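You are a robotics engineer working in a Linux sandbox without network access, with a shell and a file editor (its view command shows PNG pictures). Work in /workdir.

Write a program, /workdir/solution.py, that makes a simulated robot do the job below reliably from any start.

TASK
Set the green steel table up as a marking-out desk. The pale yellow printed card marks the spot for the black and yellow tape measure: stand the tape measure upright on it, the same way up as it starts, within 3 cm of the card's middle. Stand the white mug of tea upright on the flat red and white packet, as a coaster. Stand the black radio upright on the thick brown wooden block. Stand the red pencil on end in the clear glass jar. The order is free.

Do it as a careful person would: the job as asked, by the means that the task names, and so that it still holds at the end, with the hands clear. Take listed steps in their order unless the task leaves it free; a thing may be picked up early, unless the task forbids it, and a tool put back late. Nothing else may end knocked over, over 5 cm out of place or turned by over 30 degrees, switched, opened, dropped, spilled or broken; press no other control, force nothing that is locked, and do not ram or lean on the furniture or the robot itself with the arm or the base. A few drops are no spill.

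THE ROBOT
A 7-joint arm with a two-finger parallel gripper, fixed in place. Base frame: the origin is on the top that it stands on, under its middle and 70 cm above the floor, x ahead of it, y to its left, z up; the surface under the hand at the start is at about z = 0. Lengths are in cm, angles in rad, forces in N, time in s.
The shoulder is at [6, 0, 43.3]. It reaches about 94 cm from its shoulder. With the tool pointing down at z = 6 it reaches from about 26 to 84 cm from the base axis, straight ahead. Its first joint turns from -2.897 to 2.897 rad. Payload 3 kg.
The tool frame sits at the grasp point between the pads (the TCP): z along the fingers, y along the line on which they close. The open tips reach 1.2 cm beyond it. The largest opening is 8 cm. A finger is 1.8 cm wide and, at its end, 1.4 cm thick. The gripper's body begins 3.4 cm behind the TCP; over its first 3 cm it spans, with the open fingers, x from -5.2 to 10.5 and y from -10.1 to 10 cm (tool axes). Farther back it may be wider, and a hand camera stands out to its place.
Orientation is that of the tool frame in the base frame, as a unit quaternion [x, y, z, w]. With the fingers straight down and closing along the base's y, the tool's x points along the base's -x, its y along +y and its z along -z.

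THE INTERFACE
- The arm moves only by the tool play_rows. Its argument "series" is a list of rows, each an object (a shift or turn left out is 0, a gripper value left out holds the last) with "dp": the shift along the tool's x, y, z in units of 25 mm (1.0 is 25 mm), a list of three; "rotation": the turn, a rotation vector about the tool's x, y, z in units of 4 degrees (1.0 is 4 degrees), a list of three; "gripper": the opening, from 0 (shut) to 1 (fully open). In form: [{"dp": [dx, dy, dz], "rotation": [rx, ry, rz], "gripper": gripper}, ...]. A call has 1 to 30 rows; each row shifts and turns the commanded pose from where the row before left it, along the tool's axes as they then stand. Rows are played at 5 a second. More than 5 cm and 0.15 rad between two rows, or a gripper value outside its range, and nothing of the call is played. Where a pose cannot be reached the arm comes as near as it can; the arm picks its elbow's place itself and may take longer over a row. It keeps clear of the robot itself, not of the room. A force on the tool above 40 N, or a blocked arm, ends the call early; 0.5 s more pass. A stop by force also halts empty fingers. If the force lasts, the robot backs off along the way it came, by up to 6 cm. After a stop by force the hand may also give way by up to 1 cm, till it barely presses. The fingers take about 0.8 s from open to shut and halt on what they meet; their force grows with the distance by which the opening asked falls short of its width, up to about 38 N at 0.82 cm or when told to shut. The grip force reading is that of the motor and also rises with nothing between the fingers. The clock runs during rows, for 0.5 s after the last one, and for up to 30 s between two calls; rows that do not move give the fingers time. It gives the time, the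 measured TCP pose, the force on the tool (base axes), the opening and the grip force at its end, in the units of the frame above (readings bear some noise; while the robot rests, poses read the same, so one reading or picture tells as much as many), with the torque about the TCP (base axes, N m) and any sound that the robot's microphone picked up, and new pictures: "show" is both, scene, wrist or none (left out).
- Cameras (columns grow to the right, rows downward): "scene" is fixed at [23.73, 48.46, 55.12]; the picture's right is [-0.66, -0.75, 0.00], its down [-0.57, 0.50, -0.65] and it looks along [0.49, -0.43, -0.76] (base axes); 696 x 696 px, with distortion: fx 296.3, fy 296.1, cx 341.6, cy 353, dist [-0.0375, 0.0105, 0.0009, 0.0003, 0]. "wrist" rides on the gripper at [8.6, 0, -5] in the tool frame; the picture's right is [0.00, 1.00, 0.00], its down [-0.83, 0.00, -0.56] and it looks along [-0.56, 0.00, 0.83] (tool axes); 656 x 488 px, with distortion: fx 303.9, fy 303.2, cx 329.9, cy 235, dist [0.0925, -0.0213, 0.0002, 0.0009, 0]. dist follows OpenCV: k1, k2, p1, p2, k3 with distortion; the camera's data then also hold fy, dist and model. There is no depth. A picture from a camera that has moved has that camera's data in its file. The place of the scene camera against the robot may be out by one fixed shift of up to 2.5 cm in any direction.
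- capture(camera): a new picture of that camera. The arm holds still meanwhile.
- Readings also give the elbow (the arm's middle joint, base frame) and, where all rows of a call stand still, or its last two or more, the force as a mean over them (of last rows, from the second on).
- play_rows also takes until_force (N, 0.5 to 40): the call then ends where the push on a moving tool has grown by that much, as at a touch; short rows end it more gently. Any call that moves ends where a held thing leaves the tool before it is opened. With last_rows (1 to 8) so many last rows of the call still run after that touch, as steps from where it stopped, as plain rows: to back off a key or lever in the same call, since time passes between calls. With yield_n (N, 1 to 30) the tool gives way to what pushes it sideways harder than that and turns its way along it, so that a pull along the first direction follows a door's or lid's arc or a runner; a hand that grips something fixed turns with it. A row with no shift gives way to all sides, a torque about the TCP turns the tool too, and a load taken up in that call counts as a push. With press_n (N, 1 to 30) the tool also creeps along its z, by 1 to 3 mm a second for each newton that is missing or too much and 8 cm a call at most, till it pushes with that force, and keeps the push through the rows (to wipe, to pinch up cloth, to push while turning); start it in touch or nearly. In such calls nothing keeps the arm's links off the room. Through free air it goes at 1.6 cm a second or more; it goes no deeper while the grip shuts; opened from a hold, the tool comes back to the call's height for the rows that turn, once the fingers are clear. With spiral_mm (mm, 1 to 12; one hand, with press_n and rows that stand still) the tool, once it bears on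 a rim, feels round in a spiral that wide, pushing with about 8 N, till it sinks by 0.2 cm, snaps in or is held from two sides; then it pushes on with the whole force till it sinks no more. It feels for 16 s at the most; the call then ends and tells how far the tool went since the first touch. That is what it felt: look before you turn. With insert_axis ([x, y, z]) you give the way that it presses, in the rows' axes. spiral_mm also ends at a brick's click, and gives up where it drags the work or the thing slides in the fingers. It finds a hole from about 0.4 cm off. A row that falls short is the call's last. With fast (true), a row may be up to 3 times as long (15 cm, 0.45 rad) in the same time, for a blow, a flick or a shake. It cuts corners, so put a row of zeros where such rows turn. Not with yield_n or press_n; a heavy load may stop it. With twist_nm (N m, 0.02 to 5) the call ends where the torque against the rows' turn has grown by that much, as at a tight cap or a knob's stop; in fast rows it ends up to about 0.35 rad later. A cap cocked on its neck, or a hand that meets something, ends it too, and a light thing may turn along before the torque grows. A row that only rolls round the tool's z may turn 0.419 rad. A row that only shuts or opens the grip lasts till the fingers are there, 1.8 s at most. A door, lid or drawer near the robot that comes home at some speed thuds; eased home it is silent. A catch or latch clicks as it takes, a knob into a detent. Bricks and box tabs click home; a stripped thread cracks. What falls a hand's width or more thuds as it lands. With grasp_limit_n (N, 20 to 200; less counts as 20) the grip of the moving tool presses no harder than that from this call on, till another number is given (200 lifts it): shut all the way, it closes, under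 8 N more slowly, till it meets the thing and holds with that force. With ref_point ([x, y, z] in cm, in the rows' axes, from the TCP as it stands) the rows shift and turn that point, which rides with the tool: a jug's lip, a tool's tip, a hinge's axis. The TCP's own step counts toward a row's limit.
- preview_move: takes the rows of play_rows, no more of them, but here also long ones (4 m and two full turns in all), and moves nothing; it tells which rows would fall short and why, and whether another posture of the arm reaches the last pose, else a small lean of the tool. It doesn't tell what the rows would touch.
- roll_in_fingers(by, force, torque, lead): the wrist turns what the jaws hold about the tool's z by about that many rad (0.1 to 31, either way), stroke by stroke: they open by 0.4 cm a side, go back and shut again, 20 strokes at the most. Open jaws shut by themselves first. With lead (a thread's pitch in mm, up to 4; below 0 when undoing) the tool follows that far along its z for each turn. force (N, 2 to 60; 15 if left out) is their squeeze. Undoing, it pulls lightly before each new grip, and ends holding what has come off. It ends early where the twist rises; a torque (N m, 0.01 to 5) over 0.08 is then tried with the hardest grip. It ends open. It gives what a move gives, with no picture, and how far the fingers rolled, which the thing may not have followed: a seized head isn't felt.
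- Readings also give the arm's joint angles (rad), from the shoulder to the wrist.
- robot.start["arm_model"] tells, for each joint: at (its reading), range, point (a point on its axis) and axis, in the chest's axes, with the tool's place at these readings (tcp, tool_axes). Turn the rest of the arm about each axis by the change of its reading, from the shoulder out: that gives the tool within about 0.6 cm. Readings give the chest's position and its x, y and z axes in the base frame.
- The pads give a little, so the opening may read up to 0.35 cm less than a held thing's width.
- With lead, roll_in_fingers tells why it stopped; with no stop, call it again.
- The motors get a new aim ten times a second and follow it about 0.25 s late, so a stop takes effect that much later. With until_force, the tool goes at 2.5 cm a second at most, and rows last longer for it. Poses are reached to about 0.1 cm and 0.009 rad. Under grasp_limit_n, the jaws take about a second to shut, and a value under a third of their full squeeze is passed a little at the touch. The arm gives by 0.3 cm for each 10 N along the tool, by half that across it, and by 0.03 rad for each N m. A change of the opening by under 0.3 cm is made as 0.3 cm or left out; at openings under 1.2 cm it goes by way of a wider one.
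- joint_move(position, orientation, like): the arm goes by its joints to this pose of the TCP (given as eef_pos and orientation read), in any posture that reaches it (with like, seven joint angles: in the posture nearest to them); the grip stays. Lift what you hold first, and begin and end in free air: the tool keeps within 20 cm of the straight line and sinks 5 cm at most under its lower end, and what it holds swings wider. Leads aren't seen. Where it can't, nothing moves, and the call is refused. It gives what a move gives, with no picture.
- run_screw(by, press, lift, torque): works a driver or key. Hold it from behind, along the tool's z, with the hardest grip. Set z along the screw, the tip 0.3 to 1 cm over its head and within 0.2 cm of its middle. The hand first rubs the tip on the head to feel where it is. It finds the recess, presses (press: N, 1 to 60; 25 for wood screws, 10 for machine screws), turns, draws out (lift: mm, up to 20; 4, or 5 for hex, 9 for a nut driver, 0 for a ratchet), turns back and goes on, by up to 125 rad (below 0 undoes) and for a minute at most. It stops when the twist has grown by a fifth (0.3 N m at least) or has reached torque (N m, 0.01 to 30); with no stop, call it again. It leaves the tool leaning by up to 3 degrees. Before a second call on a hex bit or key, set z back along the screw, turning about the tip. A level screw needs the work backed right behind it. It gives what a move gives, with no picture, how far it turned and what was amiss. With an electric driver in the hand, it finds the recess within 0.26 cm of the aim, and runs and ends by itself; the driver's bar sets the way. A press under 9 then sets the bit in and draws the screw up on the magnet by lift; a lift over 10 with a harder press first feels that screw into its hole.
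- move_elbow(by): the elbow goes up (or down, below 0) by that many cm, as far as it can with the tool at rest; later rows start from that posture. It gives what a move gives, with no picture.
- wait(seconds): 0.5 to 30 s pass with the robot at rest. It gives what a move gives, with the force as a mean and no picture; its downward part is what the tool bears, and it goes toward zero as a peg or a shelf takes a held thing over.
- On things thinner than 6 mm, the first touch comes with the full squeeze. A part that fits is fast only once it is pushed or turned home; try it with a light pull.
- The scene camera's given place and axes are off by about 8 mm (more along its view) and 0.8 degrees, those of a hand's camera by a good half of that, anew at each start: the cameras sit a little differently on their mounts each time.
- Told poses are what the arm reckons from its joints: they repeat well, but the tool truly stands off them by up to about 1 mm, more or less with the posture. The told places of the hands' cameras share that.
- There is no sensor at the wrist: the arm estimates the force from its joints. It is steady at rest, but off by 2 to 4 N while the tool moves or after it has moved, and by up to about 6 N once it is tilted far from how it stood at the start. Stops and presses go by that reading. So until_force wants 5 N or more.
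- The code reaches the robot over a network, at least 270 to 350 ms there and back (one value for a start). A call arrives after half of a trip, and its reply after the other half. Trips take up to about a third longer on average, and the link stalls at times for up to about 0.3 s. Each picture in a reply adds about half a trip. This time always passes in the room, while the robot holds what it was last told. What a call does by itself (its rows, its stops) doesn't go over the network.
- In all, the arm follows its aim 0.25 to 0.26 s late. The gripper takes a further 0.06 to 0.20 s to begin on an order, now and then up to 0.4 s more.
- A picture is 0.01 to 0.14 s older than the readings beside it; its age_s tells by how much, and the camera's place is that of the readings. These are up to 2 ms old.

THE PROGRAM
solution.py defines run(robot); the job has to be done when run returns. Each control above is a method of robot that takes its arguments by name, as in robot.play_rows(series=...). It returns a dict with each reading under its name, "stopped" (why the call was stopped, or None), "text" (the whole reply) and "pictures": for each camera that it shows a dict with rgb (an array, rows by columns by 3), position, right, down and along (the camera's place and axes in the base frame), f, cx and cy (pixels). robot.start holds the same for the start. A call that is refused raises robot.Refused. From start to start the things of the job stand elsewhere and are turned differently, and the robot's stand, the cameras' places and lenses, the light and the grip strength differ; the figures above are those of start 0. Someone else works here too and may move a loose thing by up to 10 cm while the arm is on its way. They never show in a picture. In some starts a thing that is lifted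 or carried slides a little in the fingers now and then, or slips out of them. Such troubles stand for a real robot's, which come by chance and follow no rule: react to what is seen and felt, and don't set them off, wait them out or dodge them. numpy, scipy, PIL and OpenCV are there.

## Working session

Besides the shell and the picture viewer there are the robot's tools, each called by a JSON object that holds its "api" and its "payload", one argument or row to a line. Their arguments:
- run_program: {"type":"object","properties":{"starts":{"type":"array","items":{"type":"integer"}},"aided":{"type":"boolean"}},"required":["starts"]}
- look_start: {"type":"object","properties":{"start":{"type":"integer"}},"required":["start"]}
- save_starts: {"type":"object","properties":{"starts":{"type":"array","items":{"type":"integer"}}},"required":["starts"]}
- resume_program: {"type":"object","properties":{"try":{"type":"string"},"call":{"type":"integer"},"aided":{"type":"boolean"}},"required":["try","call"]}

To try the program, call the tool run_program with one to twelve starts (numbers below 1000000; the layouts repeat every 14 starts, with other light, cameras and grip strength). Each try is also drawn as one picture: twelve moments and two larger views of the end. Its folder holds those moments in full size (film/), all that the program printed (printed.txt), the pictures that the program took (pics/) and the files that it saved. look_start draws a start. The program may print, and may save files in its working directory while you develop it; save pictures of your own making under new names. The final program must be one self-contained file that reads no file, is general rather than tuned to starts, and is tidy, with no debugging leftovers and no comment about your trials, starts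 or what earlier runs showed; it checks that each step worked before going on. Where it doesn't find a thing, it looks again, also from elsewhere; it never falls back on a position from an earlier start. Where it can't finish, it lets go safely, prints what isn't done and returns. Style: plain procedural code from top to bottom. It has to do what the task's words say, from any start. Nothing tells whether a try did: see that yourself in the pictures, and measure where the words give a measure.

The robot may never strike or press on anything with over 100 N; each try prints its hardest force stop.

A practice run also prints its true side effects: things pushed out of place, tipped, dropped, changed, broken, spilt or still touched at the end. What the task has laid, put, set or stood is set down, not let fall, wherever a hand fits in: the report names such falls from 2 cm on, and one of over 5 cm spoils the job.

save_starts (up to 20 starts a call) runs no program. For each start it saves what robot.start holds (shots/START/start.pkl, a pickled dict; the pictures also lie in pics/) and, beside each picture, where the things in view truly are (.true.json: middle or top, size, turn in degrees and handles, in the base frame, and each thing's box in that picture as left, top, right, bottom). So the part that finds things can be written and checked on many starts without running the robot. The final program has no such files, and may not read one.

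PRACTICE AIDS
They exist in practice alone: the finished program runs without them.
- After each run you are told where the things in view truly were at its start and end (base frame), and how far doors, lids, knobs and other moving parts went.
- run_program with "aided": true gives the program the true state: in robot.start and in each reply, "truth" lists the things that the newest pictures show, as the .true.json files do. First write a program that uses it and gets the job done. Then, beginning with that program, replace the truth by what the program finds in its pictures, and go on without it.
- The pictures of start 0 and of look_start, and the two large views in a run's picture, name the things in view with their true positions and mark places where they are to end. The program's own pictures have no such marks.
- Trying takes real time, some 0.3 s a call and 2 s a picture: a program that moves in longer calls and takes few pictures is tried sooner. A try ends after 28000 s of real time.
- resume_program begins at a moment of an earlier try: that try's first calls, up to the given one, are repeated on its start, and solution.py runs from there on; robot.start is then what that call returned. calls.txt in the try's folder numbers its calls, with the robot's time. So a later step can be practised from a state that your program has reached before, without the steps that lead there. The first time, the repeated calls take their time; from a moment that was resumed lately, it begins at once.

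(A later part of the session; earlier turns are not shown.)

```bash
cd /workdir && cat src/25_shapes.py src/27_track.py
```

```text
# ---------------------------------------------------------------------------
# Finding things
# ---------------------------------------------------------------------------

def box(x, y, low, high, bevel=0.0):
    """The corners of a box with these half sizes and heights, its edges rounded by the bevel."""
    cuts = bevel * np.array([*(1 - np.eye(3)), *(0.3 + 0.7 * np.eye(3))]) if bevel else np.zeros((1, 3))
    corners = [lattice((-1, 1), (-1, 1), (-1, 1)) * (np.array([x, y, (high - low) / 2]) - cut) for cut in cuts]
    return np.vstack(corners) + (0, 0, (high + low) / 2)


DOME = [(-3.4, 0), (3.4, 0)] + [(3.4 * np.cos(a), 3.2 + 3.4 * np.sin(a)) for a in np.linspace(0, np.pi, 11)]
MUG_HANDLE = np.array([(4.9, 0, 8.1), (6, 0, 8), (6.9, 0, 7), (7.1, 0, 5.7),
                       (6.8, 0, 4.4), (5.9, 0, 3.1), (4.9, 0, 2.6)])

# The convex body by which each thing is known, in its own frame, and the smaller parts that stand out from it.
BODY = {
    "radio": box(12.8, 4.2, 0.9, 15.55, 1.6),
    "block": box(14, 7, 0, 6),
    "packet": box(5.5, 5.5, 0, 2.5),
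    "mug": np.vstack([ring(3.65, 0), ring(4.05, 9.55)]),
    "tape": np.array([(x, y, z) for x, z in DOME for y in (-1.6, 1.6)]),
    "card": box(6.35, 3.8, 0, 0.1),
    "pencil": box(5.5, 0.65, 0, 0.8, 0.25),
    "jar": ring(3.17, 0.3),
}
PARTS = {"radio": box(9.6, 0.7, 15, 19.1), "mug": box(1.9, 0.8, 2, 8.6) + (5.7, 0, 0),
         "jar": np.vstack([ring(3.5, 0), ring(3.5, 9)])}
FAINT = ("card", "jar")
PLATE = lattice(np.linspace(-20.5, 16, 6), np.linspace(-15, 22.5, 6), (0, 10.3))


def likeness(view, name):
    """How well each pixel's colour suits the thing, from -1 to 1."""
    if name not in view:
        light, red, yellow = np.moveaxis(view["colour"], 2, 0)
        is_grey = np.minimum((-0.13 - yellow) / 0.05, (0.1 - red) / 0.04)
        is_black = np.minimum((-0.158 - yellow - 0.19 * light) / 0.075, (0.12 - red) / 0.04)
        is_tea = np.minimum((red - 0.06) / 0.04, (-0.5 - light) / 0.2)
        is_yellow = np.minimum((yellow - 0.15) / 0.07, (0.25 - red) / 0.05)
        is_glossy_red = np.minimum.reduce([(light - 0.12) / 0.06, (red - 0.145) / 0.035, (-0.02 - yellow) / 0.03])
        rules = {
            "radio": np.minimum(is_black, (0.38 - light) / 0.12),
            "block": np.minimum.reduce([(red - 0.1 - 0.4 * np.clip(yellow, -0.15, 0.03)) / 0.04, (0.33 - red) / 0.05,
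                                        (0.16 - yellow) / 0.05]),
            "packet": np.maximum(is_grey, (red - 0.24) / 0.1),
            "mug": np.maximum(is_grey, is_tea),
            "tape": np.maximum(np.minimum(is_black, -light / 0.12), is_yellow),
            "card": np.minimum((light - 0.24) / 0.18, (0.09 - red) / 0.04),
            "pencil": np.maximum((red - 0.32) / 0.12, is_glossy_red),
            "jar": np.minimum.reduce([(-0.13 - yellow - 0.08 * light) / 0.04, (0.45 - np.abs(light + 0.05)) / 0.1,
                                      (0.01 - red) / 0.03]),
        }
        for key, rule in rules.items():
            view[key] = cv2.morphologyEx(np.clip(rule, -1, 1).astype(np.float32), cv2.MORPH_CLOSE, np.ones((3, 3)))
    return view[name]


def pixel_values(image, pixels):
    pixels = np.clip(pixels, -9, 9999).astype(np.float32)
    return cv2.remap(image, pixels.reshape(len(pixels), -1, 2), None, cv2.INTER_LINEAR).reshape(pixels.shape[:-1])


def unhidden(view, name, things, bottom):
    """The pixels in which neither the robot nor another thing may hide a thing that stands at that height."""
    free, matrix = view["free"].copy(), projection(view)
    paint(free, matrix, PLATE, 0, 2)
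    for other, pose in things.items():
        if other != name and (name, other) != ("pencil", "jar"):
            for body in (apply(pose, shapes[other]) for shapes in (BODY, PARTS) if other in shapes):
                if body[:, 2].max() > bottom + 0.3:
                    paint(free, matrix, body, 0, 2)
    return free.astype(np.float32)


def outline(matrix, body, count=64):
    """Points along the outline of a convex body as a camera sees it, and the outward ways in the picture."""
    pixels, depth = project(matrix, body)
    body, pixels = body[depth > 1.5], pixels[depth > 1.5]
    if len(body) < 4:
        return np.zeros((0, 3)), np.zeros((0, 2))
    first = cv2.convexHull(pixels.astype(np.float32), returnPoints=False)[:, 0]
    second = np.roll(first, -1)
    ends = np.append(0, np.cumsum(np.linalg.norm(body[second] - body[first], axis=1)))
    side, share = np.divmod(np.interp((np.arange(count) + 0.5) / count * ends[-1], ends, np.arange(len(ends))), 1)
    first, second = first[side.astype(int)], second[side.astype(int)]
    way = pixels[second] - pixels[first]
    way = way[:, ::-1] * (1, -1) / np.maximum(np.linalg.norm(way, axis=1, keepdims=True), 1e-6)
    return body[first] + share[:, None] * (body[second] - body[first]), way


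def find_edges(view, free, name, pose, reach):
    """Seeks the edge across a thing's outline: points in sight, their ways and pixel sizes, offsets and strengths."""
    matrix = projection(view)
    points, ways = outline(matrix, apply(pose, BODY[name]))
    pixels, depth = project(matrix, points)
    if len(points):
        across = pixels[:, None] + np.arange(-4, 5, 2)[:, None] * ways[:, None]
        rays = camera_pose(view)[:3, 3] - points
        steep = rays[:, 2] / np.linalg.norm(rays, axis=1) > (0.45 if name in FAINT else 0.15)
        shown = steep & (pixel_values(free, across).min(1) > 0.9)
        points, ways, pixels, depth = points[shown], ways[shown], pixels[shown], depth[shown]
    if not len(points):
        return points, ways, depth, depth, depth
    size = depth / view["lens"][0, 0]
    step = np.clip(reach / size / 8, 1.0 if name == "jar" else 0.6, 4)
    across = pixels[:, None] + (np.arange(-11, 12) * step[:, None])[..., None] * ways[:, None]
    kernel = np.float32([[1, 1, 1, 0, -1, -1, -1]]) / 3
    drop = cv2.filter2D(pixel_values(likeness(view, name), across), -1, kernel)
    drop = (drop * cv2.erode(pixel_values(free, across), np.ones((1, 7))))[:, 3:-3]
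    best = np.argmax(drop * (1 - 0.4 * (np.arange(-8, 9) / 8) ** 2), 1)
    peak = np.maximum(drop - 0.6 * drop[np.arange(len(best)), best][:, None], 0)
    peak = peak * (np.abs(np.arange(17) - best[:, None]) < 3) + 1e-6
    offset = peak @ np.arange(-8, 9) / peak.sum(1) * step * size
    return points, ways, size, offset, drop[np.arange(len(best)), best]


def fit(name, pose, views, things):
    """Slides and turns the thing on its level to fit the views: its pose, how well it agrees, how much is in sight."""
    frees = [unhidden(view, name, things, pose[2, 3]) for view in views]
    for reach in (2.0, 1.2, 0.7, 0.5):
        normal, pull = 4 * np.eye(3), np.zeros(3)
        nudges = pose @ np.array([shift(x=0.01), shift(y=0.01), turn(z=0.0015)]) @ np.linalg.inv(pose)
        for view, free in zip(views, frees):
            points, ways, size, offset, strength = find_edges(view, free, name, pose, reach)
            slide = project(projection(view), apply(nudges, points))[0] - project(projection(view), points)[0]
            slope = (slide * ways).sum(2) * size / 0.01
            weight = np.clip(strength - 0.4, 0, 1) / (1 + (2.5 * offset / reach) ** 2) / (0.01 + size ** 2)
            normal += slope * weight @ slope.T
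            pull += slope * weight @ offset
        x, y, spin = np.clip(np.linalg.solve(normal, pull), -reach, reach)
        pose = pose @ shift(x, y) @ turn(z=0.0 if name in ("mug", "jar") else 0.15 * spin)
    return (pose, *agreement(name, pose, views, frees))


def agreement(name, pose, views, frees):
    """How well the views bear a pose out, from 0 to 1, and how many whole outlines they show together."""
    middle, score, total, sight = apply(pose, BODY[name]).mean(0), 0.0, 1e-9, 0.0
    for view, free in zip(views, frees):
        points, _, size, offset, strength = find_edges(view, free, name, pose, 0.6)
        if len(points):
            inner = project(projection(view), middle + np.array([0.4, 0.75])[:, None, None] * (points - middle))[0]
            shown, alike = pixel_values(free, inner), pixel_values(likeness(view, name), inner)
            filled = (1.7 + np.sum(shown * np.clip(alike + 0.6, 0, 1))) / (2 + shown.sum())
            edged = np.clip((strength - 0.2) / 0.5, 0, 1) * (np.abs(offset) < 0.25 + 1.5 * size)
            weight = 1 / (0.1 + size)
            score, total, sight = score + filled * weight @ edged, total + weight.sum(), sight + len(points) / 64
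    faint = name in FAINT or name == "mug" and pose[2, 3] > 1
    return score / total * (1.3 if faint else 1.0), sight


def candidates(name, views, things, bottom, within=None, count=4):
    """The places on the table where the colours seen from above best match the thing's footprint."""
    heights = np.linspace(*np.percentile(BODY[name][:, 2], (0, 100)), 11)[[1, 5, 8]] + bottom
    filled, seen = 0.0, 1e-3
    for view in views:
        free = unhidden(view, name, things, bottom)
        shown = np.array([from_above(view, free, z, 2) for z in heights])
        layers = [from_above(view, np.where(free > 0, likeness(view, name), 1), z, 2) for z in heights]
        weight = shown.mean(0) ** 3 * np.minimum(sharpness(view, 2), 6)
        filled, seen = filled + weight * np.where(shown > 0.5, layers, 1).min(0), seen + weight
    filled = (filled / (seen + 0.3)).astype(np.float32)
    middle, scores = 36, []
    yaws = np.arange(1 if name in ("mug", "jar") else 18) * np.pi / 18
    for yaw in yaws:
        corners = apply(turn(z=yaw), BODY[name])[:, 1::-1] / (2 * CELL) + middle
        inside = np.zeros((2 * middle + 1,) * 2, np.float32)
        cv2.fillConvexPoly(inside, cv2.convexHull(np.round(corners * 8).astype(np.int32)), 1, shift=3)
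        around = cv2.dilate(inside, np.ones((9, 9))) - cv2.dilate(inside, np.ones((3, 3)))
        inside = cv2.erode(inside, np.ones((1, 1) if name == "pencil" else (3, 3)))
        scores.append(cv2.filter2D(filled, -1, inside / inside.sum() - 0.7 * around / around.sum()))
    best, poses = np.max(scores, 0) * table_cells(11 if name in ("radio", "block") else 3), []
    if within:
        places = cell_places(2 * np.moveaxis(np.indices(best.shape), 0, 2))
        best *= np.linalg.norm(places - things[name][:2, 3], axis=2) < within
    while len(poses) < count and best.max() > 0.3:
        i, j = np.unravel_index(best.argmax(), best.shape)
        poses.append(shift(*cell_places((2 * i, 2 * j)), bottom) @ turn(z=yaws[np.argmax([s[i, j] for s in scores])]))
        cv2.circle(best, (int(j), int(i)), 8, 0, -1)
    return poses
# ---------------------------------------------------------------------------
# Keeping track of things
# ---------------------------------------------------------------------------

THINGS = {}
SURE = set()
FACING = {}
TIMBER = 2.8

# The packet's red band looks much like the pencil, and the end of a plank like the card.
STRICT = {"pencil": 0.8, "card": 1.15}


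def evidence(view, free, image, points):
    """An image's values at points of the room, and zero where they are out of sight."""
    pixels, depth = project(projection(view), points)
    return pixel_values(image, pixels) * pixel_values(free, pixels) * (depth > 2)


def settle(name, pose, views):
    """Notes a thing's place, the mug turned to where its handle is seen and the pencil with its bare tip at +x."""
    if name in ("mug", "pencil"):
        count = 120 if name == "mug" else 2
        turned = np.array([pose @ turn(z=2 * np.pi * k / count) for k in range(count)])
        score = 0.6 * FACING.get(name, np.zeros(count))
        for view in views:
            free = unhidden(view, name, THINGS, pose[2, 3])
            if name == "pencil":
                pale = np.clip(view["colour"] @ np.float32([1, 1, 0]) - 0.25, 0, 0.3) * (likeness(view, name) < -0.9)
                tips = apply(turned, lattice((5.6, 5.9, 6.2), (-0.15, 0.15), (0.4,)))
                score += evidence(view, free, pale, tips).sum(1)
            else:
                paint(free, projection(view), apply(pose, BODY["mug"]), 0, 1)
                handle = apply(turned, np.vstack([MUG_HANDLE + (0, side, 0) for side in (-0.45, 0.45)]))
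                beyond = apply(turned, (MUG_HANDLE - (4, 0, 5.4)) * 1.6 + (4, 0, 5.4))
                seen = (evidence(view, free, likeness(view, name), handle).sum(1)
                        - evidence(view, free, np.maximum(likeness(view, name), 0), beyond).sum(1))
                score += sum(np.roll(seen, k) * (3 - abs(k)) for k in range(-2, 3))
        pose, FACING[name] = turned[np.argmax(score)], np.roll(score, -np.argmax(score))
    THINGS[name] = pose
    SURE.add(name)


def level_under(name, pose, things):
    """The height of what lies under the thing's middle."""
    spot = np.array([pose[0, 3], pose[1, 3], 1.0])
    return max([TOP[other] for other in ("block", "packet") if name in TARGET and other in things
                and solid_distance(spot, SOLIDS[other], things[other]) < 0], default=0.0)


def standing_pencil(views):
    """The pencil's pose if the views show it standing in the jar, else None."""
    lows, highs = (apply(THINGS["jar"], lattice(*[np.arange(-size, size + 0.1, 0.6)] * 2, (z,)))
                   for size, z in ((2.4, 0.4), (4.2, 11.2)))
    lows, highs = np.repeat(lows, len(highs), 0), np.tile(highs, (len(lows), 1))
    points = lows[:, None] + np.linspace(0.1, 0.95, 9)[:, None] * (highs - lows)[:, None]
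    score = np.zeros(len(points))
    for view in views:
        red = np.maximum(likeness(view, "pencil"), 0)
        score += evidence(view, unhidden(view, "pencil", THINGS, 0.0), red, points).mean(1)
    best = np.argmax(score)
    if score[best] < 0.55:
        return None
    way = (highs[best] - lows[best]) / np.linalg.norm(highs[best] - lows[best])
    axis = np.cross((1, 0, 0), way)
    return shift(*lows[best] + 5.5 * way) @ turn(*axis / np.linalg.norm(axis) * np.arccos(way[0])) @ shift(z=-0.4)


def is_standing(name):
    return name == "pencil" and abs(THINGS[name][2, 0]) > 0.7


def locate(name, views, within=None, least=0.62):
    """Seeks the thing all over the table, or within that distance of its last place; true if it is found."""
    pose = standing_pencil(views) if name == "pencil" and "jar" in THINGS else None
    if pose is not None:
        THINGS[name] = pose
        SURE.update((name, "jar"))
        return True
    for level in (0.0, TOP["packet"], TOP["block"]) if name in TARGET else (0.0,):
        fits = [fit(name, pose, views, THINGS) for pose in candidates(name, views, THINGS, level, within)
                if level_under(name, pose, THINGS) == level and not (name in FAINT and is_taken(name, pose))]
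        fits = [(agreed * sight / (sight + 0.5), pose) for pose, agreed, sight in fits
                if agreed > max(least, STRICT.get(name, 0.0)) and sight > 0.55]
        if fits:
            pose = max(fits, key=lambda found: found[0])[1]
            if name not in THINGS or not near(pose, THINGS[name], 1.0, 0.2):
                FACING.pop(name, None)
            settle(name, pose, views)
            return True
    return False


def track(name, views, closely=True):
    """Checks the thing against new views, seeks it nearby if they disagree, and notes whether its place is sure."""
    if name == "jar" and in_place("pencil"):
        name = "pencil"
    if name not in THINGS or is_standing(name):
        if closely:
            SURE.discard(name)
            locate(name, views)
        return
    pose, agreed, sight = fit(name, THINGS[name], views, THINGS)
    if sight < (0.25 if closely else 0.6):
        return
    stays = near(pose, THINGS[name], 1.0, 0.2)
    if not closely and any(in_place(job) for job in TARGET if name in (job, TARGET[job])):
        # Stacked things blur into each other from afar: such a view only confirms them, or calls for a closer one.
        (SURE.add if stays and agreed > 0.52 else SURE.discard)(name)
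        return
    # To the fixed camera the jar's wall may look more like its base than the base itself does.
    trusted = [view for view in views if name != "jar" or view["camera"] == "wrist"]
    if not (stays and agreed > (0.9 if closely else 0.7)) and locate(name, trusted, 18.0, max(0.62, agreed + 0.08)):
        return
    if agreed > 0.52:
        SURE.add(name)
        if closely or not stays:
            settle(name, pose, views)
    elif agreed < 0.27 or closely and name != "jar":
        SURE.discard(name)


def moved(before, slack):
    """The things that are now seen farther than the slack from where they were."""
    return {name for name in THINGS if name not in before or not near(before[name], THINGS[name], slack, slack / 5)}


def in_place(name):
    """Whether the thing, where it was last seen, stands well on its target."""
    if name not in THINGS or TARGET[name] not in THINGS:
        return False
    local = np.linalg.inv(THINGS[TARGET[name]]) @ THINGS[name]
    if name == "pencil":
        return is_standing(name) and np.linalg.norm(local[:3, 3] - (0, 0, 5.7)) < 3.2
    if abs(local[2, 3] - TOP[TARGET[name]]) > 0.5:
        return False
    if name == "radio":
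        return (np.abs(apply(local, lattice((-11, 11), (-3.3, 3.3), (0,)))[:, :2]) < (14, 7)).all()
    return np.linalg.norm(local[:2, 3]) < 2.2


def map_clutter(views):
    """Notes how far each cell of the map is from the loose timber that lies on the table."""
    pale, seen = 0.0, 1e-3
    for view in views:
        free = unhidden(view, None, THINGS, -1.0)
        weight = from_above(view, free, TIMBER - 0.5, 2) * sharpness(view, 2) ** 2
        pale = pale + weight * from_above(view, (view["colour"][..., 0] > 0.24).astype(np.float32), TIMBER - 0.5, 2)
        seen = seen + weight
    pale = ((pale > 0.5 * seen) & (table_cells(-3) > 0)).astype(np.uint8)
    timber = pale & cv2.dilate(cv2.morphologyEx(pale, cv2.MORPH_OPEN, np.ones((7, 7))), np.ones((7, 7)))
    TABLE["clutter"] = 2 * CELL * cv2.distanceTransform(1 - timber, cv2.DIST_L2, 5)


def is_taken(name, pose):
    """Whether timber or another thing stands where the card or the jar seems to be."""
    allowed = ("pencil", "card", "tape" if name == "card" else "jar")
    return room_distance(raised(pose, 1.0)[:3, 3], THINGS, allowed) < 2.3


def clutter_distance(points):
    cells = np.round((points[..., :2] - CORNER) / (2 * CELL)).astype(int).clip(0, np.array(TABLE["clutter"].shape) - 1)
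    return np.hypot(TABLE["clutter"][cells[..., 0], cells[..., 1]], np.maximum(points[..., 2] - TIMBER, 0))
```

```bash
cd /workdir && cat src/30_arm.py src/40_plan.py
```

```text
# ---------------------------------------------------------------------------
# The arm's kinematics and its room to move
# ---------------------------------------------------------------------------

ARM = {}

# Each thing's bulk in its own frame: (round, middle, half size).
SOLIDS = {
    "card": [(False, (0, 0, 0.05), (6.35, 3.8, 0.05))],
    "packet": [(False, (0, 0, 1.25), (5.5, 5.5, 1.25))],
    "block": [(False, (0, 0, 3), (14, 7, 3))],
    "jar": [(True, (0, 0, 4.5), (3.5, 3.5, 4.5))],
    "pencil": [(False, (0, 0, 0.4), (5.5, 0.65, 0.4))],
    "tape": [(False, (0, 0, 2.2), (3.6, 1.7, 2.2)), (False, (0, 0, 5.5), (2.4, 1.7, 1.2))],
    "mug": [(True, (0, 0, 4.75), (4.0, 4.0, 4.75)), (False, (5.8, 0, 5.3), (1.8, 0.8, 3.2))],
    "radio": [(False, (0, 0, 7.9), (13, 4.4, 7.9)), (False, (0, 0, 17.4), (9.6, 0.7, 1.7)),
              (False, (0, 0, 5.6), (12, 6, 1.5))],
}
STAND = [(False, (-2.5, 3.5, 5), (18, 18.5, 5.3)), (True, (6, 0, 25), (9, 9, 25)),
         (True, (-16, 16.5, 50), (5, 5, 50))]

PALM = np.vstack([
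    lattice((-2.2, 0, 2.2), np.linspace(-10.1, 10.1, 9), (-3.4,)),
    lattice((-3.2, 3.2), np.linspace(-10.1, 10.1, 7), (-6.5, -10)),
    lattice((-5.2,), (-3, 0, 3), (-3.4, -6.5, -10)),
    lattice((5.5, 8, 10.5), (-2.6, 0, 2.6), (-3.4,)),
    lattice((7, 11), (-2.6, 2.6), (-6.5,)),
])


def finger_points(gap):
    half = np.vstack([lattice((-0.9, 0.9), (gap / 2, gap / 2 + 1.4), (1.2, -0.6)),
                      lattice((-1, 1), (gap / 2 + 0.6, gap / 2 + 2.6), (-2.4,))])
    return np.vstack([half, half * (1, -1, 1)])


def solid_points(name):
    """Points over the outside of a thing, in its own frame."""
    points = []
    for is_round, middle, half in SOLIDS[name]:
        steps = [np.linspace(-h, h, int(np.ceil(h / 1.6)) + 1) for h in half]
        if is_round:
            part = np.vstack([ring(half[0], z, 12) for z in steps[2]])
        else:
            part = lattice(*steps)
            part = part[(np.abs(part) > np.array(half) - 1e-6).any(1)]
        points.append(part + middle)
    return np.vstack(points)


SURFACE = {name: solid_points(name) for name in SOLIDS}


def feet(name):
    return SURFACE[name][SURFACE[name][:, 2] < 5]


def solid_distance(points, solids, pose):
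    local = (points - pose[:3, 3]) @ pose[:3, :3]
    nearest = np.full(points.shape[:-1], 50.0)
    for is_round, middle, half in solids:
        out = np.abs(local - middle)
        if is_round:
            out = np.stack([np.hypot(out[..., 0], out[..., 1]) - half[0], out[..., 2] - half[2]], -1)
        else:
            out = out - half
        nearest = np.minimum(nearest, np.linalg.norm(np.maximum(out, 0), axis=-1) + np.minimum(out.max(-1), 0))
    return nearest


def room_distance(points, things, skip=()):
    """How far points are from the stand, the clutter on the table and the things."""
    nearest = np.minimum(solid_distance(points, STAND, np.eye(4)), clutter_distance(points))
    for name, pose in things.items():
        if name not in skip:
            nearest = np.minimum(nearest, solid_distance(points, SOLIDS[name], pose))
    return nearest


def load_arm(start):
    model = start["arm_model"]
    chest = np.eye(4)
    chest[:3, :3] = np.array(start["chest axes"], float).T
    chest[:3, 3] = start["chest position"]
    tool = np.eye(4)
    tool[:3, :3] = Rotation.from_matrix(np.array(model["tool_axes"], float).T).as_matrix()
    tool[:3, 3] = model["tcp"]
    axes = np.array(model["axis"], float) @ chest[:3, :3].T
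    axes /= np.linalg.norm(axes, axis=1, keepdims=True)
    ARM.update(at=np.array(model["at"], float), range=np.array(model["range"], float), axes=axes,
               points=apply(chest, model["point"]), tool=chest @ tool,
               cross=np.array([np.cross(np.eye(3), axis) for axis in axes]))
    ARM["shoulder"] = ARM["points"][1]
    upper, fore = ARM["points"][3] - ARM["shoulder"], ARM["points"][4] - ARM["points"][3]
    ARM["span"] = np.linalg.norm(upper) + np.linalg.norm(fore)


def forward(joints):
    """Tool poses, joint points and joint axes for rows of joint angles."""
    count = len(joints)
    link = np.tile(np.eye(4), (count, 1, 1))
    points, axes = np.empty((count, 7, 3)), np.empty((count, 7, 3))
    for i in range(7):
        axes[:, i] = link[:, :3, :3] @ ARM["axes"][i]
        points[:, i] = link[:, :3, :3] @ ARM["points"][i] + link[:, :3, 3]
        angle, cross = (joints[:, i] - ARM["at"][i])[:, None, None], ARM["cross"][i]
        step = np.tile(np.eye(4), (count, 1, 1))
        step[:, :3, :3] += np.sin(angle) * cross + (1 - np.cos(angle)) * (cross @ cross)
        step[:, :3, 3] = ARM["points"][i] - step[:, :3, :3] @ ARM["points"][i]
        link = link @ step
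    return link @ ARM["tool"], points, axes


def azimuth(poses):
    return np.arctan2(poses[..., 1, 3] - ARM["shoulder"][1], poses[..., 0, 3] - ARM["shoulder"][0])


def radius(poses):
    return np.linalg.norm(poses[..., :2, 3] - ARM["shoulder"][:2], axis=-1)


def inverse(poses, joints=None, rounds=40):
    """Joint angles, with the elbow up, for tool poses; and whether they reach them."""
    low, high = ARM["range"][:, 0] + 0.04, ARM["range"][:, 1] - 0.04
    low[3] = 0.5
    if joints is None:
        middle = ARM["range"][6].mean()
        joints = np.tile([0, 0.5, 0, 1.8, 0, 0.9, 0], (len(poses), 1))
        joints[:, 0] = azimuth(poses)
        joints[:, 6] = middle + wrap(azimuth(poses) - heading(poses, 1) + np.pi / 2 - middle)
    for step in range(rounds + 1):
        joints = np.clip(joints, low, high)
        tool, points, axes = forward(joints)
        spin = np.einsum("nij,nj->ni", tool[:, :3, :3], rotation_between(tool, poses))
        error = np.hstack([poses[:, :3, 3] - tool[:, :3, 3], 25 * spin])
        if step == rounds:
            return joints, np.linalg.norm(error, axis=1) < 0.12
        jacobian = np.concatenate([np.cross(axes, tool[:, None, :3, 3] - points), 25 * axes], 2)
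        pull = np.zeros_like(joints)
        if step < rounds - 5:
            pull[:, 2], pull[:, 4] = -0.3 * joints[:, 2], -0.03 * joints[:, 4]
        error -= np.einsum("nij,ni->nj", jacobian, pull)
        normal = np.swapaxes(jacobian, 1, 2) @ jacobian + 0.6 * np.eye(6)
        change = pull + (jacobian @ np.linalg.solve(normal, error[..., None]))[..., 0]
        joints = joints + change / np.maximum(1, np.abs(change).max(1, keepdims=True) / 0.35)


def arm_balls(joints):
    """Middles and radii of balls that cover the wrist and the forearm."""
    tool, points, axes = forward(joints)
    tcp, along, elbow, wrist = tool[:, :3, 3], tool[:, :3, 2], points[:, 3], points[:, 4]
    middles = [tcp - 13 * along, tcp - 19 * along, tcp - 25 * along, (tcp - 21 * along + wrist) / 2, wrist,
               wrist + 8 * axes[:, 5], wrist + 7 * axes[:, 5] - 9 * axes[:, 4],
               wrist + 4 * axes[:, 5] - 18 * axes[:, 4], wrist - 27 * axes[:, 4], elbow]
    return np.stack(middles, 1), np.array([5.2, 5.5, 5.5, 6, 6, 6, 5.5, 6.5, 7, 9])


def strain(joints):
    """A cost that grows toward the joints' limits and toward a stretched arm."""
    margin = np.minimum(joints - ARM["range"][:, 0], ARM["range"][:, 1] - joints)
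    return (12 * (np.maximum(0.45 - margin, 0) ** 2).sum(1) + 6 * np.maximum(1.1 - joints[:, 3], 0) ** 2
            + 0.1 * joints[:, 4] ** 2)


def clearance(poses, joints, things, name, grasps=None, target=None):
    """The least room round the hand and the arm, and round the held thing if grasps are given."""
    others = {key: pose for key, pose in things.items() if key not in (name, "card")}
    palm, (middles, radii) = apply(poses, PALM), arm_balls(joints)
    middles, radii = middles[:, :-2], radii[:-2] + 0.5
    rooms = [room_distance(palm, others), palm[..., 2], room_distance(middles, others) - radii, middles[..., 2] - radii,
             room_distance(apply(poses, finger_points(OPENING[name])), others) + 0.4]
    if grasps is not None:
        # A thing that stands close by something may stay that close while it leaves.
        held, resting = apply(poses @ np.linalg.inv(grasps), SURFACE[name]), apply(things[name], SURFACE[name])
        leaving = np.maximum(1 - np.linalg.norm((held - resting)[..., :2], axis=-1) / 4, 0)
        allowance = np.maximum(1.5 - room_distance(resting, others, (target,)), 0)
        rooms.append(room_distance(held, others, (target,)) + leaving * allowance)
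    elif name in things:
        rooms += [3 * solid_distance(palm, SOLIDS[name], things[name]) - 1,
                  solid_distance(middles, SOLIDS[name], things[name]) - radii]
    return np.hstack(rooms).min(1)
# ---------------------------------------------------------------------------
# Choosing grasps, places and the ways between them
# ---------------------------------------------------------------------------

TARGET = {"mug": "packet", "tape": "card", "pencil": "jar", "radio": "block"}
TOP = {"block": 6.0, "packet": 2.5, "card": 0.1, "jar": 0.4}
OPENING = {"radio": 3.6, "mug": 3.2, "tape": 6.2, "pencil": 2.9}
HOVER = 9.0
STATION_HEIGHT = 40.0
LEAST_ROOM = 0.5

# Things are carried low, so that a slip does little harm; each has a cost per cm of way and cm of further height.
LOW = 1.5
HEADROOM = 2.3
FALL_COST = {"mug": 0.03, "tape": 0.03, "pencil": 0.004, "radio": 0.002}
SHARES = np.linspace(0, 1, 17)


def degrees(first, last, step):
    return np.radians(np.arange(first, last + 1, step))


def tip_depth(tilt):
    """How far the fingertips reach below the TCP when the tool tilts about the line on which they close."""
    return 1.2 * np.cos(tilt) + 0.9 * abs(np.sin(tilt))


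def grasp_choices(name):
    """Tool poses in the thing's frame, each with a cost."""
    choices = []
    if name == "tape":
        # Fingers that come a little askew turn it straight as they shut.
        for flip, skew, pitch in product((0, np.pi), degrees(-24, 24, 8), degrees(-55, 55, 5)):
            grasp = shift(z=3.2) @ turn(z=flip + skew) @ DOWN @ turn(y=pitch) @ shift(z=-1.3)
            choices.append((grasp, abs(pitch) + 10 * abs(skew)))
    elif name == "radio":
        # Where there is room the fingers shut under the bar, which then hangs on them; else they pinch it.
        for along, flip, pitch, roll in product((0, -1.5, 1.5), (0, np.pi), degrees(-5, 10, 5), degrees(-15, 15, 5)):
            depth = 2.6 - tip_depth(pitch) - 2.4 * abs(roll)
            grasp = shift(along, 0, 18.4) @ turn(z=flip) @ turn(x=roll) @ shift(z=-depth) @ DOWN @ turn(y=pitch)
            choices.append((grasp, abs(along) + 3 * abs(pitch) + 14 * abs(roll)))
        for flip, pitch, roll in product((0, np.pi), degrees(-10, 20, 5), degrees(-30, 30, 10)):
            grasp = shift(z=18.4) @ turn(z=flip) @ turn(x=roll) @ DOWN @ turn(y=pitch) @ shift(z=0.3 - abs(pitch))
            choices.append((grasp, 16 + 2 * abs(pitch) + 5 * abs(roll)))
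    elif name == "mug":
        for spot, flip, pitch in product(degrees(45, 315, 15), (0, np.pi), degrees(-40, 40, 10)):
            grasp = turn(z=spot) @ shift(3.75, 0, 9.5) @ turn(z=np.pi / 2 + flip) @ DOWN
            depth = 2.3 - 2.1 * abs(pitch)
            choices.append((grasp @ shift(-0.3 * pitch, 0, depth) @ turn(y=pitch), 4 * abs(pitch)))
    elif name == "pencil":
        for end, flip, lean in product((0, np.pi), (0, np.pi), degrees(0, 35, 5)):
            spot = turn(z=end) @ shift(4.4 + np.sin(lean), 0, tip_depth(lean) + 0.17)
            choices.append((spot @ turn(y=lean) @ turn(z=flip) @ DOWN, end / 2 + 3 * abs(lean - 0.3)))
    return choices


def slide_choices(name):
    """Holds by which a thing can be slid out of a tight spot: the mug's handle, or shut fingertips on the pencil."""
    choices = []
    if name == "mug":
        for flip, lean, back in product((0, np.pi), degrees(30, 80, 5), (0, 0.4, 0.8)):
            grasp = shift(7.2, 0, 6.2) @ turn(y=lean) @ shift(z=back) @ turn(z=flip) @ DOWN
            choices.append((grasp, abs(lean - 0.9) + 2 * back ** 2))
    elif name == "pencil":
        for along, yaw, lean in product((-5.1, -2.5, 0, 2.5, 5.1), degrees(0, 340, 20), degrees(-44, 44, 11)):
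            edge = 1.2 * np.sin(lean) - 0.9 * np.sign(lean) * np.cos(lean)
            grasp = shift(along) @ turn(z=yaw) @ shift(edge, 0, 0.6 + tip_depth(lean)) @ turn(y=lean) @ DOWN
            choices.append((grasp, abs(lean) + 0.1 * abs(along)))
    return choices


def goal_choices(name, target_pose, grasp):
    """Poses in which the thing may end on its target, each with a cost."""
    base = target_pose @ shift(z=TOP[TARGET[name]])
    if name == "radio":
        return [(base @ shift(x, y) @ turn(z=flip + yaw), abs(x) + abs(y) + 12 * abs(yaw))
                for x, y, flip, yaw in product((0, -1.5, 1.5), (0, -1.5, 1.5), (0, np.pi), degrees(-7, 7, 7))
                if not (y and yaw)]
    upright = np.eye(4)
    if name == "pencil":
        upright = shift(z=5.5) @ turn(y=-np.sign(grasp[0, 3]) * np.pi / 2) @ shift(z=-0.4)
    return [(base @ turn(z=yaw) @ upright, 0.0) for yaw in degrees(0, 345, 15)]


def raised(poses, by):
    poses = poses.copy()
    poses[..., 2, 3] += by
    return poses


def backed_off(poses, by):
    """The poses drawn back, half upward and half along the fingers."""
    way = np.array([0, 0, 1.0]) - poses[..., :3, 2]
    poses = poses.copy()
    poses[..., :3, 3] += by * way / np.linalg.norm(way, axis=-1, keepdims=True)
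    return poses


def station(poses):
    """The poses lifted clear of everything and drawn in to an easy reach."""
    scale = np.clip(radius(poses), 42, 66) / radius(poses)
    poses = poses.copy()
    poses[..., :2, 3] = ARM["shoulder"][:2] + (poses[..., :2, 3] - ARM["shoulder"][:2]) * scale[..., None]
    poses[..., 2, 3] = STATION_HEIGHT
    return poses


def way_out(pose):
    """Corners of the empty hand's way from a grasp up to its station."""
    corners = [pose, backed_off(pose, 4.2)]
    for height in (pose[2, 3] + HOVER, 27.0):
        step = max(0.0, height - corners[-1][2, 3])
        corner = backed_off(corners[-1], step)
        inward = 0.4 * step * np.clip((radius(corner) - 70) / 8, 0, 1) * (corner[2, 3] > 18)
        corner[:2, 3] -= inward * (corner[:2, 3] - ARM["shoulder"][:2]) / radius(corner)
        corners.append(corner)
    return corners + [station(corners[-1])]


def line(a, b, shares):
    spin = rotation_between(a, b)
    poses = np.tile(a, (len(shares), 1, 1))
    poses[:, :3, :3] = a[:3, :3] @ Rotation.from_rotvec(np.outer(shares, spin)).as_matrix()
    poses[:, :3, 3] += np.outer(shares, b[:3, 3] - a[:3, 3])
    return poses


def sample(corners, count=3):
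    return np.vstack([line(a, b, np.arange(1, count + 1) / count) for a, b in zip(corners, corners[1:])])


def swing(plan, shares, height):
    """Tool poses along a plan's way round the robot, with the held thing's underside at that height."""
    a, b = plan["start"], plan["place"]
    yaw = plan["yaw"] + wrap(heading(b, 1) - heading(a, 1) - plan["yaw"])
    poses = line(a, turn(z=-yaw) @ b, shares)
    poses[:, :3, :3] = Rotation.from_rotvec(np.outer(shares, (0, 0, yaw))).as_matrix() @ poses[:, :3, :3]
    angle = azimuth(a) + shares * (azimuth(b) - azimuth(a))
    reach = radius(a) + shares * (radius(b) - radius(a))
    poses[:, :2, 3] = ARM["shoulder"][:2] + reach[:, None] * np.stack([np.cos(angle), np.sin(angle)], 1)
    poses[:, :2, 3] += np.outer(np.sin(np.pi * shares), plan["bow"])
    return raised(poses, height - apply(poses @ np.linalg.inv(plan["grasp"]), SURFACE[plan["name"]])[..., 2].min(1))


def bow_round(plan, things):
    """Bends a plan's way round what lies on the table; notes its length and its number of steps over bare table."""
    name, options = plan["name"], []
    way = (plan["place"] - plan["start"])[:2, 3]
    aside = way[::-1] * (1, -1) / max(np.linalg.norm(way), 12.0)
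    poses = swing(dict(plan, bow=np.zeros(2)), SHARES, 0.0)
    shadow = apply(poses @ np.linalg.inv(plan["grasp"]), feet(name)) * (1, 1, 0)
    for size in (0, -4, 4, -8, 8, -13, 13, -19, 19):
        bend = np.outer(np.sin(np.pi * SHARES), (*size * aside, 0))
        room = room_distance(shadow + bend[:, None], things, (name,)).min(1)
        places = poses[:, :3, 3] + bend
        reach = np.linalg.norm(places[:, :2] - ARM["shoulder"][:2], axis=1)
        if size == 0 or (reach.max() <= max(reach[0], reach[-1], 76) and reach.min() >= min(reach[0], reach[-1], 34)
                         and all(on_table(place, 6) for place in places[3:-3])):
            clear = np.append(room[1:] > np.clip(room[0] - 0.1, 0.3, 1.5), False).argmin()
            lengths = np.linalg.norm(np.diff(places[:, :2], axis=0), axis=1)
            options.append((lengths[clear:].sum() + 0.35 * abs(size), size, clear, lengths.sum()))
    _, size, clear, length = min(options)
    plan.update(bow=size * aside, clear=clear, length=length)


def rate(poses, things, name, grasps=None, target=None):
    """Joint angles for the poses and their costs, infinite where out of reach or too tight."""
    joints, reached = inverse(poses)
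    cost = np.full(len(poses), np.inf)
    if reached.any():
        held = None if grasps is None else grasps[reached]
        room = clearance(poses[reached], joints[reached], things, name, held, target)
        tightness = np.where(room > LEAST_ROOM, 0.8 * np.maximum(2.2 - room, 0) ** 2, np.inf)
        cost[reached] = strain(joints[reached]) + tightness
    return joints, cost


def follow(paths, joints, things, name, grasps=None, target=None):
    """The room at each pose of the paths (minus infinity where the arm cannot follow), and the joint angles there."""
    rooms, postures = [], []
    for poses in np.swapaxes(paths, 0, 1):
        before = joints
        joints, reached = inverse(poses, joints, 14)
        reached &= np.abs(joints - before).max(1) < 1.0
        rooms.append(np.where(reached, clearance(poses, joints, things, name, grasps, target), -np.inf))
        postures.append(joints)
    return np.stack(rooms, 1), np.stack(postures, 1)


def plan_picks(name, things, choices, batch=16):
    """Yields the grasps that the hand can come down to, in batches, the best first."""
    if choices:
        grasps, costs = (np.array(column) for column in zip(*choices))
        starts = things[name] @ grasps
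        joints, cost = rate(starts, things, name)
        order = [i for i in np.argsort(cost + costs) if np.isfinite(cost[i])]
        for best in (order[k:k + batch] for k in range(0, len(order), batch)):
            rooms, _ = follow(np.array([sample(way_out(starts[i]), 2) for i in best]), joints[best], things, name)
            yield [dict(name=name, grasp=grasps[i], start=starts[i], joints=joints[i], cost=cost[i] + costs[i])
                   for i, room in zip(best, rooms.min(1)) if room > LEAST_ROOM]


def plan_places(picks, things, target, spots, most):
    """The easiest pairs of a pick and a place, on the target or at one of the spots."""
    name = picks[0]["name"]
    plans = [dict(pick, goal=goal, target=target, cost=pick["cost"] + cost) for pick in picks
             for goal, cost in (goal_choices(name, things[target], pick["grasp"]) if target else spots)]
    places = np.array([plan["goal"] @ plan["grasp"] for plan in plans])
    joints, costs = rate(places, things, name, np.array([plan["grasp"] for plan in plans]), target)
    for plan, place, there, cost in zip(plans, places, joints, costs):
        twist = there[6] - plan["joints"][6]
        plan.update(place=place, cost=plan["cost"] + cost + 0.7 * abs(twist),
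                    yaw=azimuth(place) - azimuth(plan["start"]) - twist)
    return sorted((plan for plan in plans if np.isfinite(plan["cost"])), key=lambda plan: plan["cost"])[:most]


def plan_carry(picks, things, target, spots=(), slide=False, most=40):
    """Ways from the picks to their places, the best first: low as far as the table is clear, then stepping up."""
    plans = plan_places(picks, things, target, spots, most) if picks else []
    if not plans:
        return []
    name, good = plans[0]["name"], []
    others = {key: pose for key, pose in things.items() if key != name}
    low = 0.0 if slide else LOW + level_under(name, things[name], things)
    for plan in plans:
        bow_round(plan, things)
    joints, held = (np.array([plan[key] for plan in plans]) for key in ("joints", "grasp"))
    rooms, joints = follow(np.array([swing(plan, SHARES, low) for plan in plans]), joints, things, name, held)
    for plan, room, postures in zip(plans, rooms, joints):
        wanted = LEAST_ROOM if slide else min(room[0] - 0.1, 1.3)
        clear = min(plan["clear"], np.append(room[1:] > wanted, False).argmin()) * (room[0] > LEAST_ROOM)
        plan.update(low=low, step=SHARES[clear], halt=postures[clear] if clear else plan["joints"])
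    if slide:
        return [dict(plan, lift=0.0) for plan in plans if plan["step"] == 1]
    lowest = max(low, HEADROOM + (8.7 if target == "jar" else TOP[target])) if target else low
    for lift in lowest + np.array([0, 2.4, 5, 8, 12, 17, 23]):
        costs = [plan["cost"] + (lift - LOW) * FALL_COST[name] * (6 + plan["length"] * (1 - plan["step"]))
                 for plan in plans]
        if not plans or good and good[0]["cost"] < min(costs):
            break
        across = np.array([swing(plan, np.linspace(plan["step"], 1, 13), lift) for plan in plans])
        up = [sample([swing(plan, np.array([plan["step"]]), low)[0] if plan["step"] else plan["start"], way[0]])
              for plan, way in zip(plans, across)]
        down = [sample([way[-1], plan["place"]]) for plan, way in zip(plans, across)]
        out = [sample(way_out(plan["place"]), 2) for plan in plans]
        joints, held = (np.array([plan[key] for plan in plans]) for key in ("halt", "grasp"))
        clear = np.ones(len(plans), bool)
        for paths, setting, margin in ((up, (things, name, held, target), 0.0), (across, (things, name, held), 0.8),
                                       (down, (things, name, held, target), 0.0), (out, (others, name), 0.0)):
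            rooms, postures = follow(np.array(paths), joints, *setting)
            clear, joints = clear & (rooms.min(1) > LEAST_ROOM + margin), postures[:, -1]
        good += [dict(plan, lift=lift, cost=cost) for plan, cost, ok in zip(plans, costs, clear) if ok]
        good.sort(key=lambda plan: plan["cost"])
        plans = [plan for plan, ok in zip(plans, clear) if not ok]
    return good


def plan_job(name, things):
    """Ways to pick the thing up and set it on its target, the best first."""
    plans = []
    for picks in plan_picks(name, things, grasp_choices(name)):
        if plans and picks and plans[0]["cost"] < picks[0]["cost"] + 3.5:
            break
        plans = sorted(plans + plan_carry(picks, things, TARGET[name]), key=lambda plan: plan["cost"])
    return plans


def free_spots(name, things, yaws, most=24):
    """Clear, well reached poses on the table near the thing, each with a cost."""
    here, choices = grounded(things[name]), []
    places = [shift(*step) @ here for step in lattice(*[np.arange(-28, 29, 4)] * 2, (0,))]
    places = [place for place in places if on_table(place[:3, 3], 16 if name == "radio" else 8)]
    for yaw in yaws if places else ():
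        spots = np.array(places) @ turn(z=yaw)
        room = room_distance(apply(spots, feet(name)), things, (name,)).min(1)
        cost = (0.16 * np.linalg.norm(spots[:, :2, 3] - here[:2, 3], axis=1) + 0.3 * np.maximum(8 - room, 0)
                + 0.3 * np.maximum(np.abs(radius(spots) - 58) - 18, 0) + 0.3 * abs(yaw))
        choices += [(spots[i], cost[i]) for i in np.argsort(cost) if room[i] > 1.5][:most // len(yaws) + 4]
    return choices


def plan_detour(name, things):
    """A way to carry or slide a thing to a spot from which its job can be done."""
    for slide in (False, True):
        choices, yaws = (slide_choices(name), (0.0,)) if slide else (grasp_choices(name), degrees(-90, 90, 45))
        picks = next(filter(None, plan_picks(name, things, choices, 8)), [])
        spots, tried = free_spots(name, things, yaws), []
        for plan in plan_carry(picks, things, None, spots, slide, 80) if spots else ():
            if len(tried) < 10 and not any(near(plan["goal"], goal, 5, 0.5) for goal in tried):
                tried.append(plan["goal"])
                if plan_job(name, {**things, name: plan["goal"]}):
                    return [plan]
    return []


def plan_order(todo, things, known):
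    """The cost of the easiest order of the jobs, the pencil early, and that order; known keeps what is worked out."""
    if todo and todo not in known:
        options = []
        for name in todo:
            plans = plan_job(name, things)
            goal = plans[0]["goal"] if plans else goal_choices(name, things[TARGET[name]], shift(1))[0][0]
            cost, rest = plan_order(tuple(other for other in todo if other != name), {**things, name: goal}, known)
            waiting = 0.8 * ("pencil" in rest)
            options.append((cost + waiting + (plans[0]["cost"] if plans else 40), [name, *rest]))
        known[todo] = min(options)
    return known.get(todo, (0.0, []))
```

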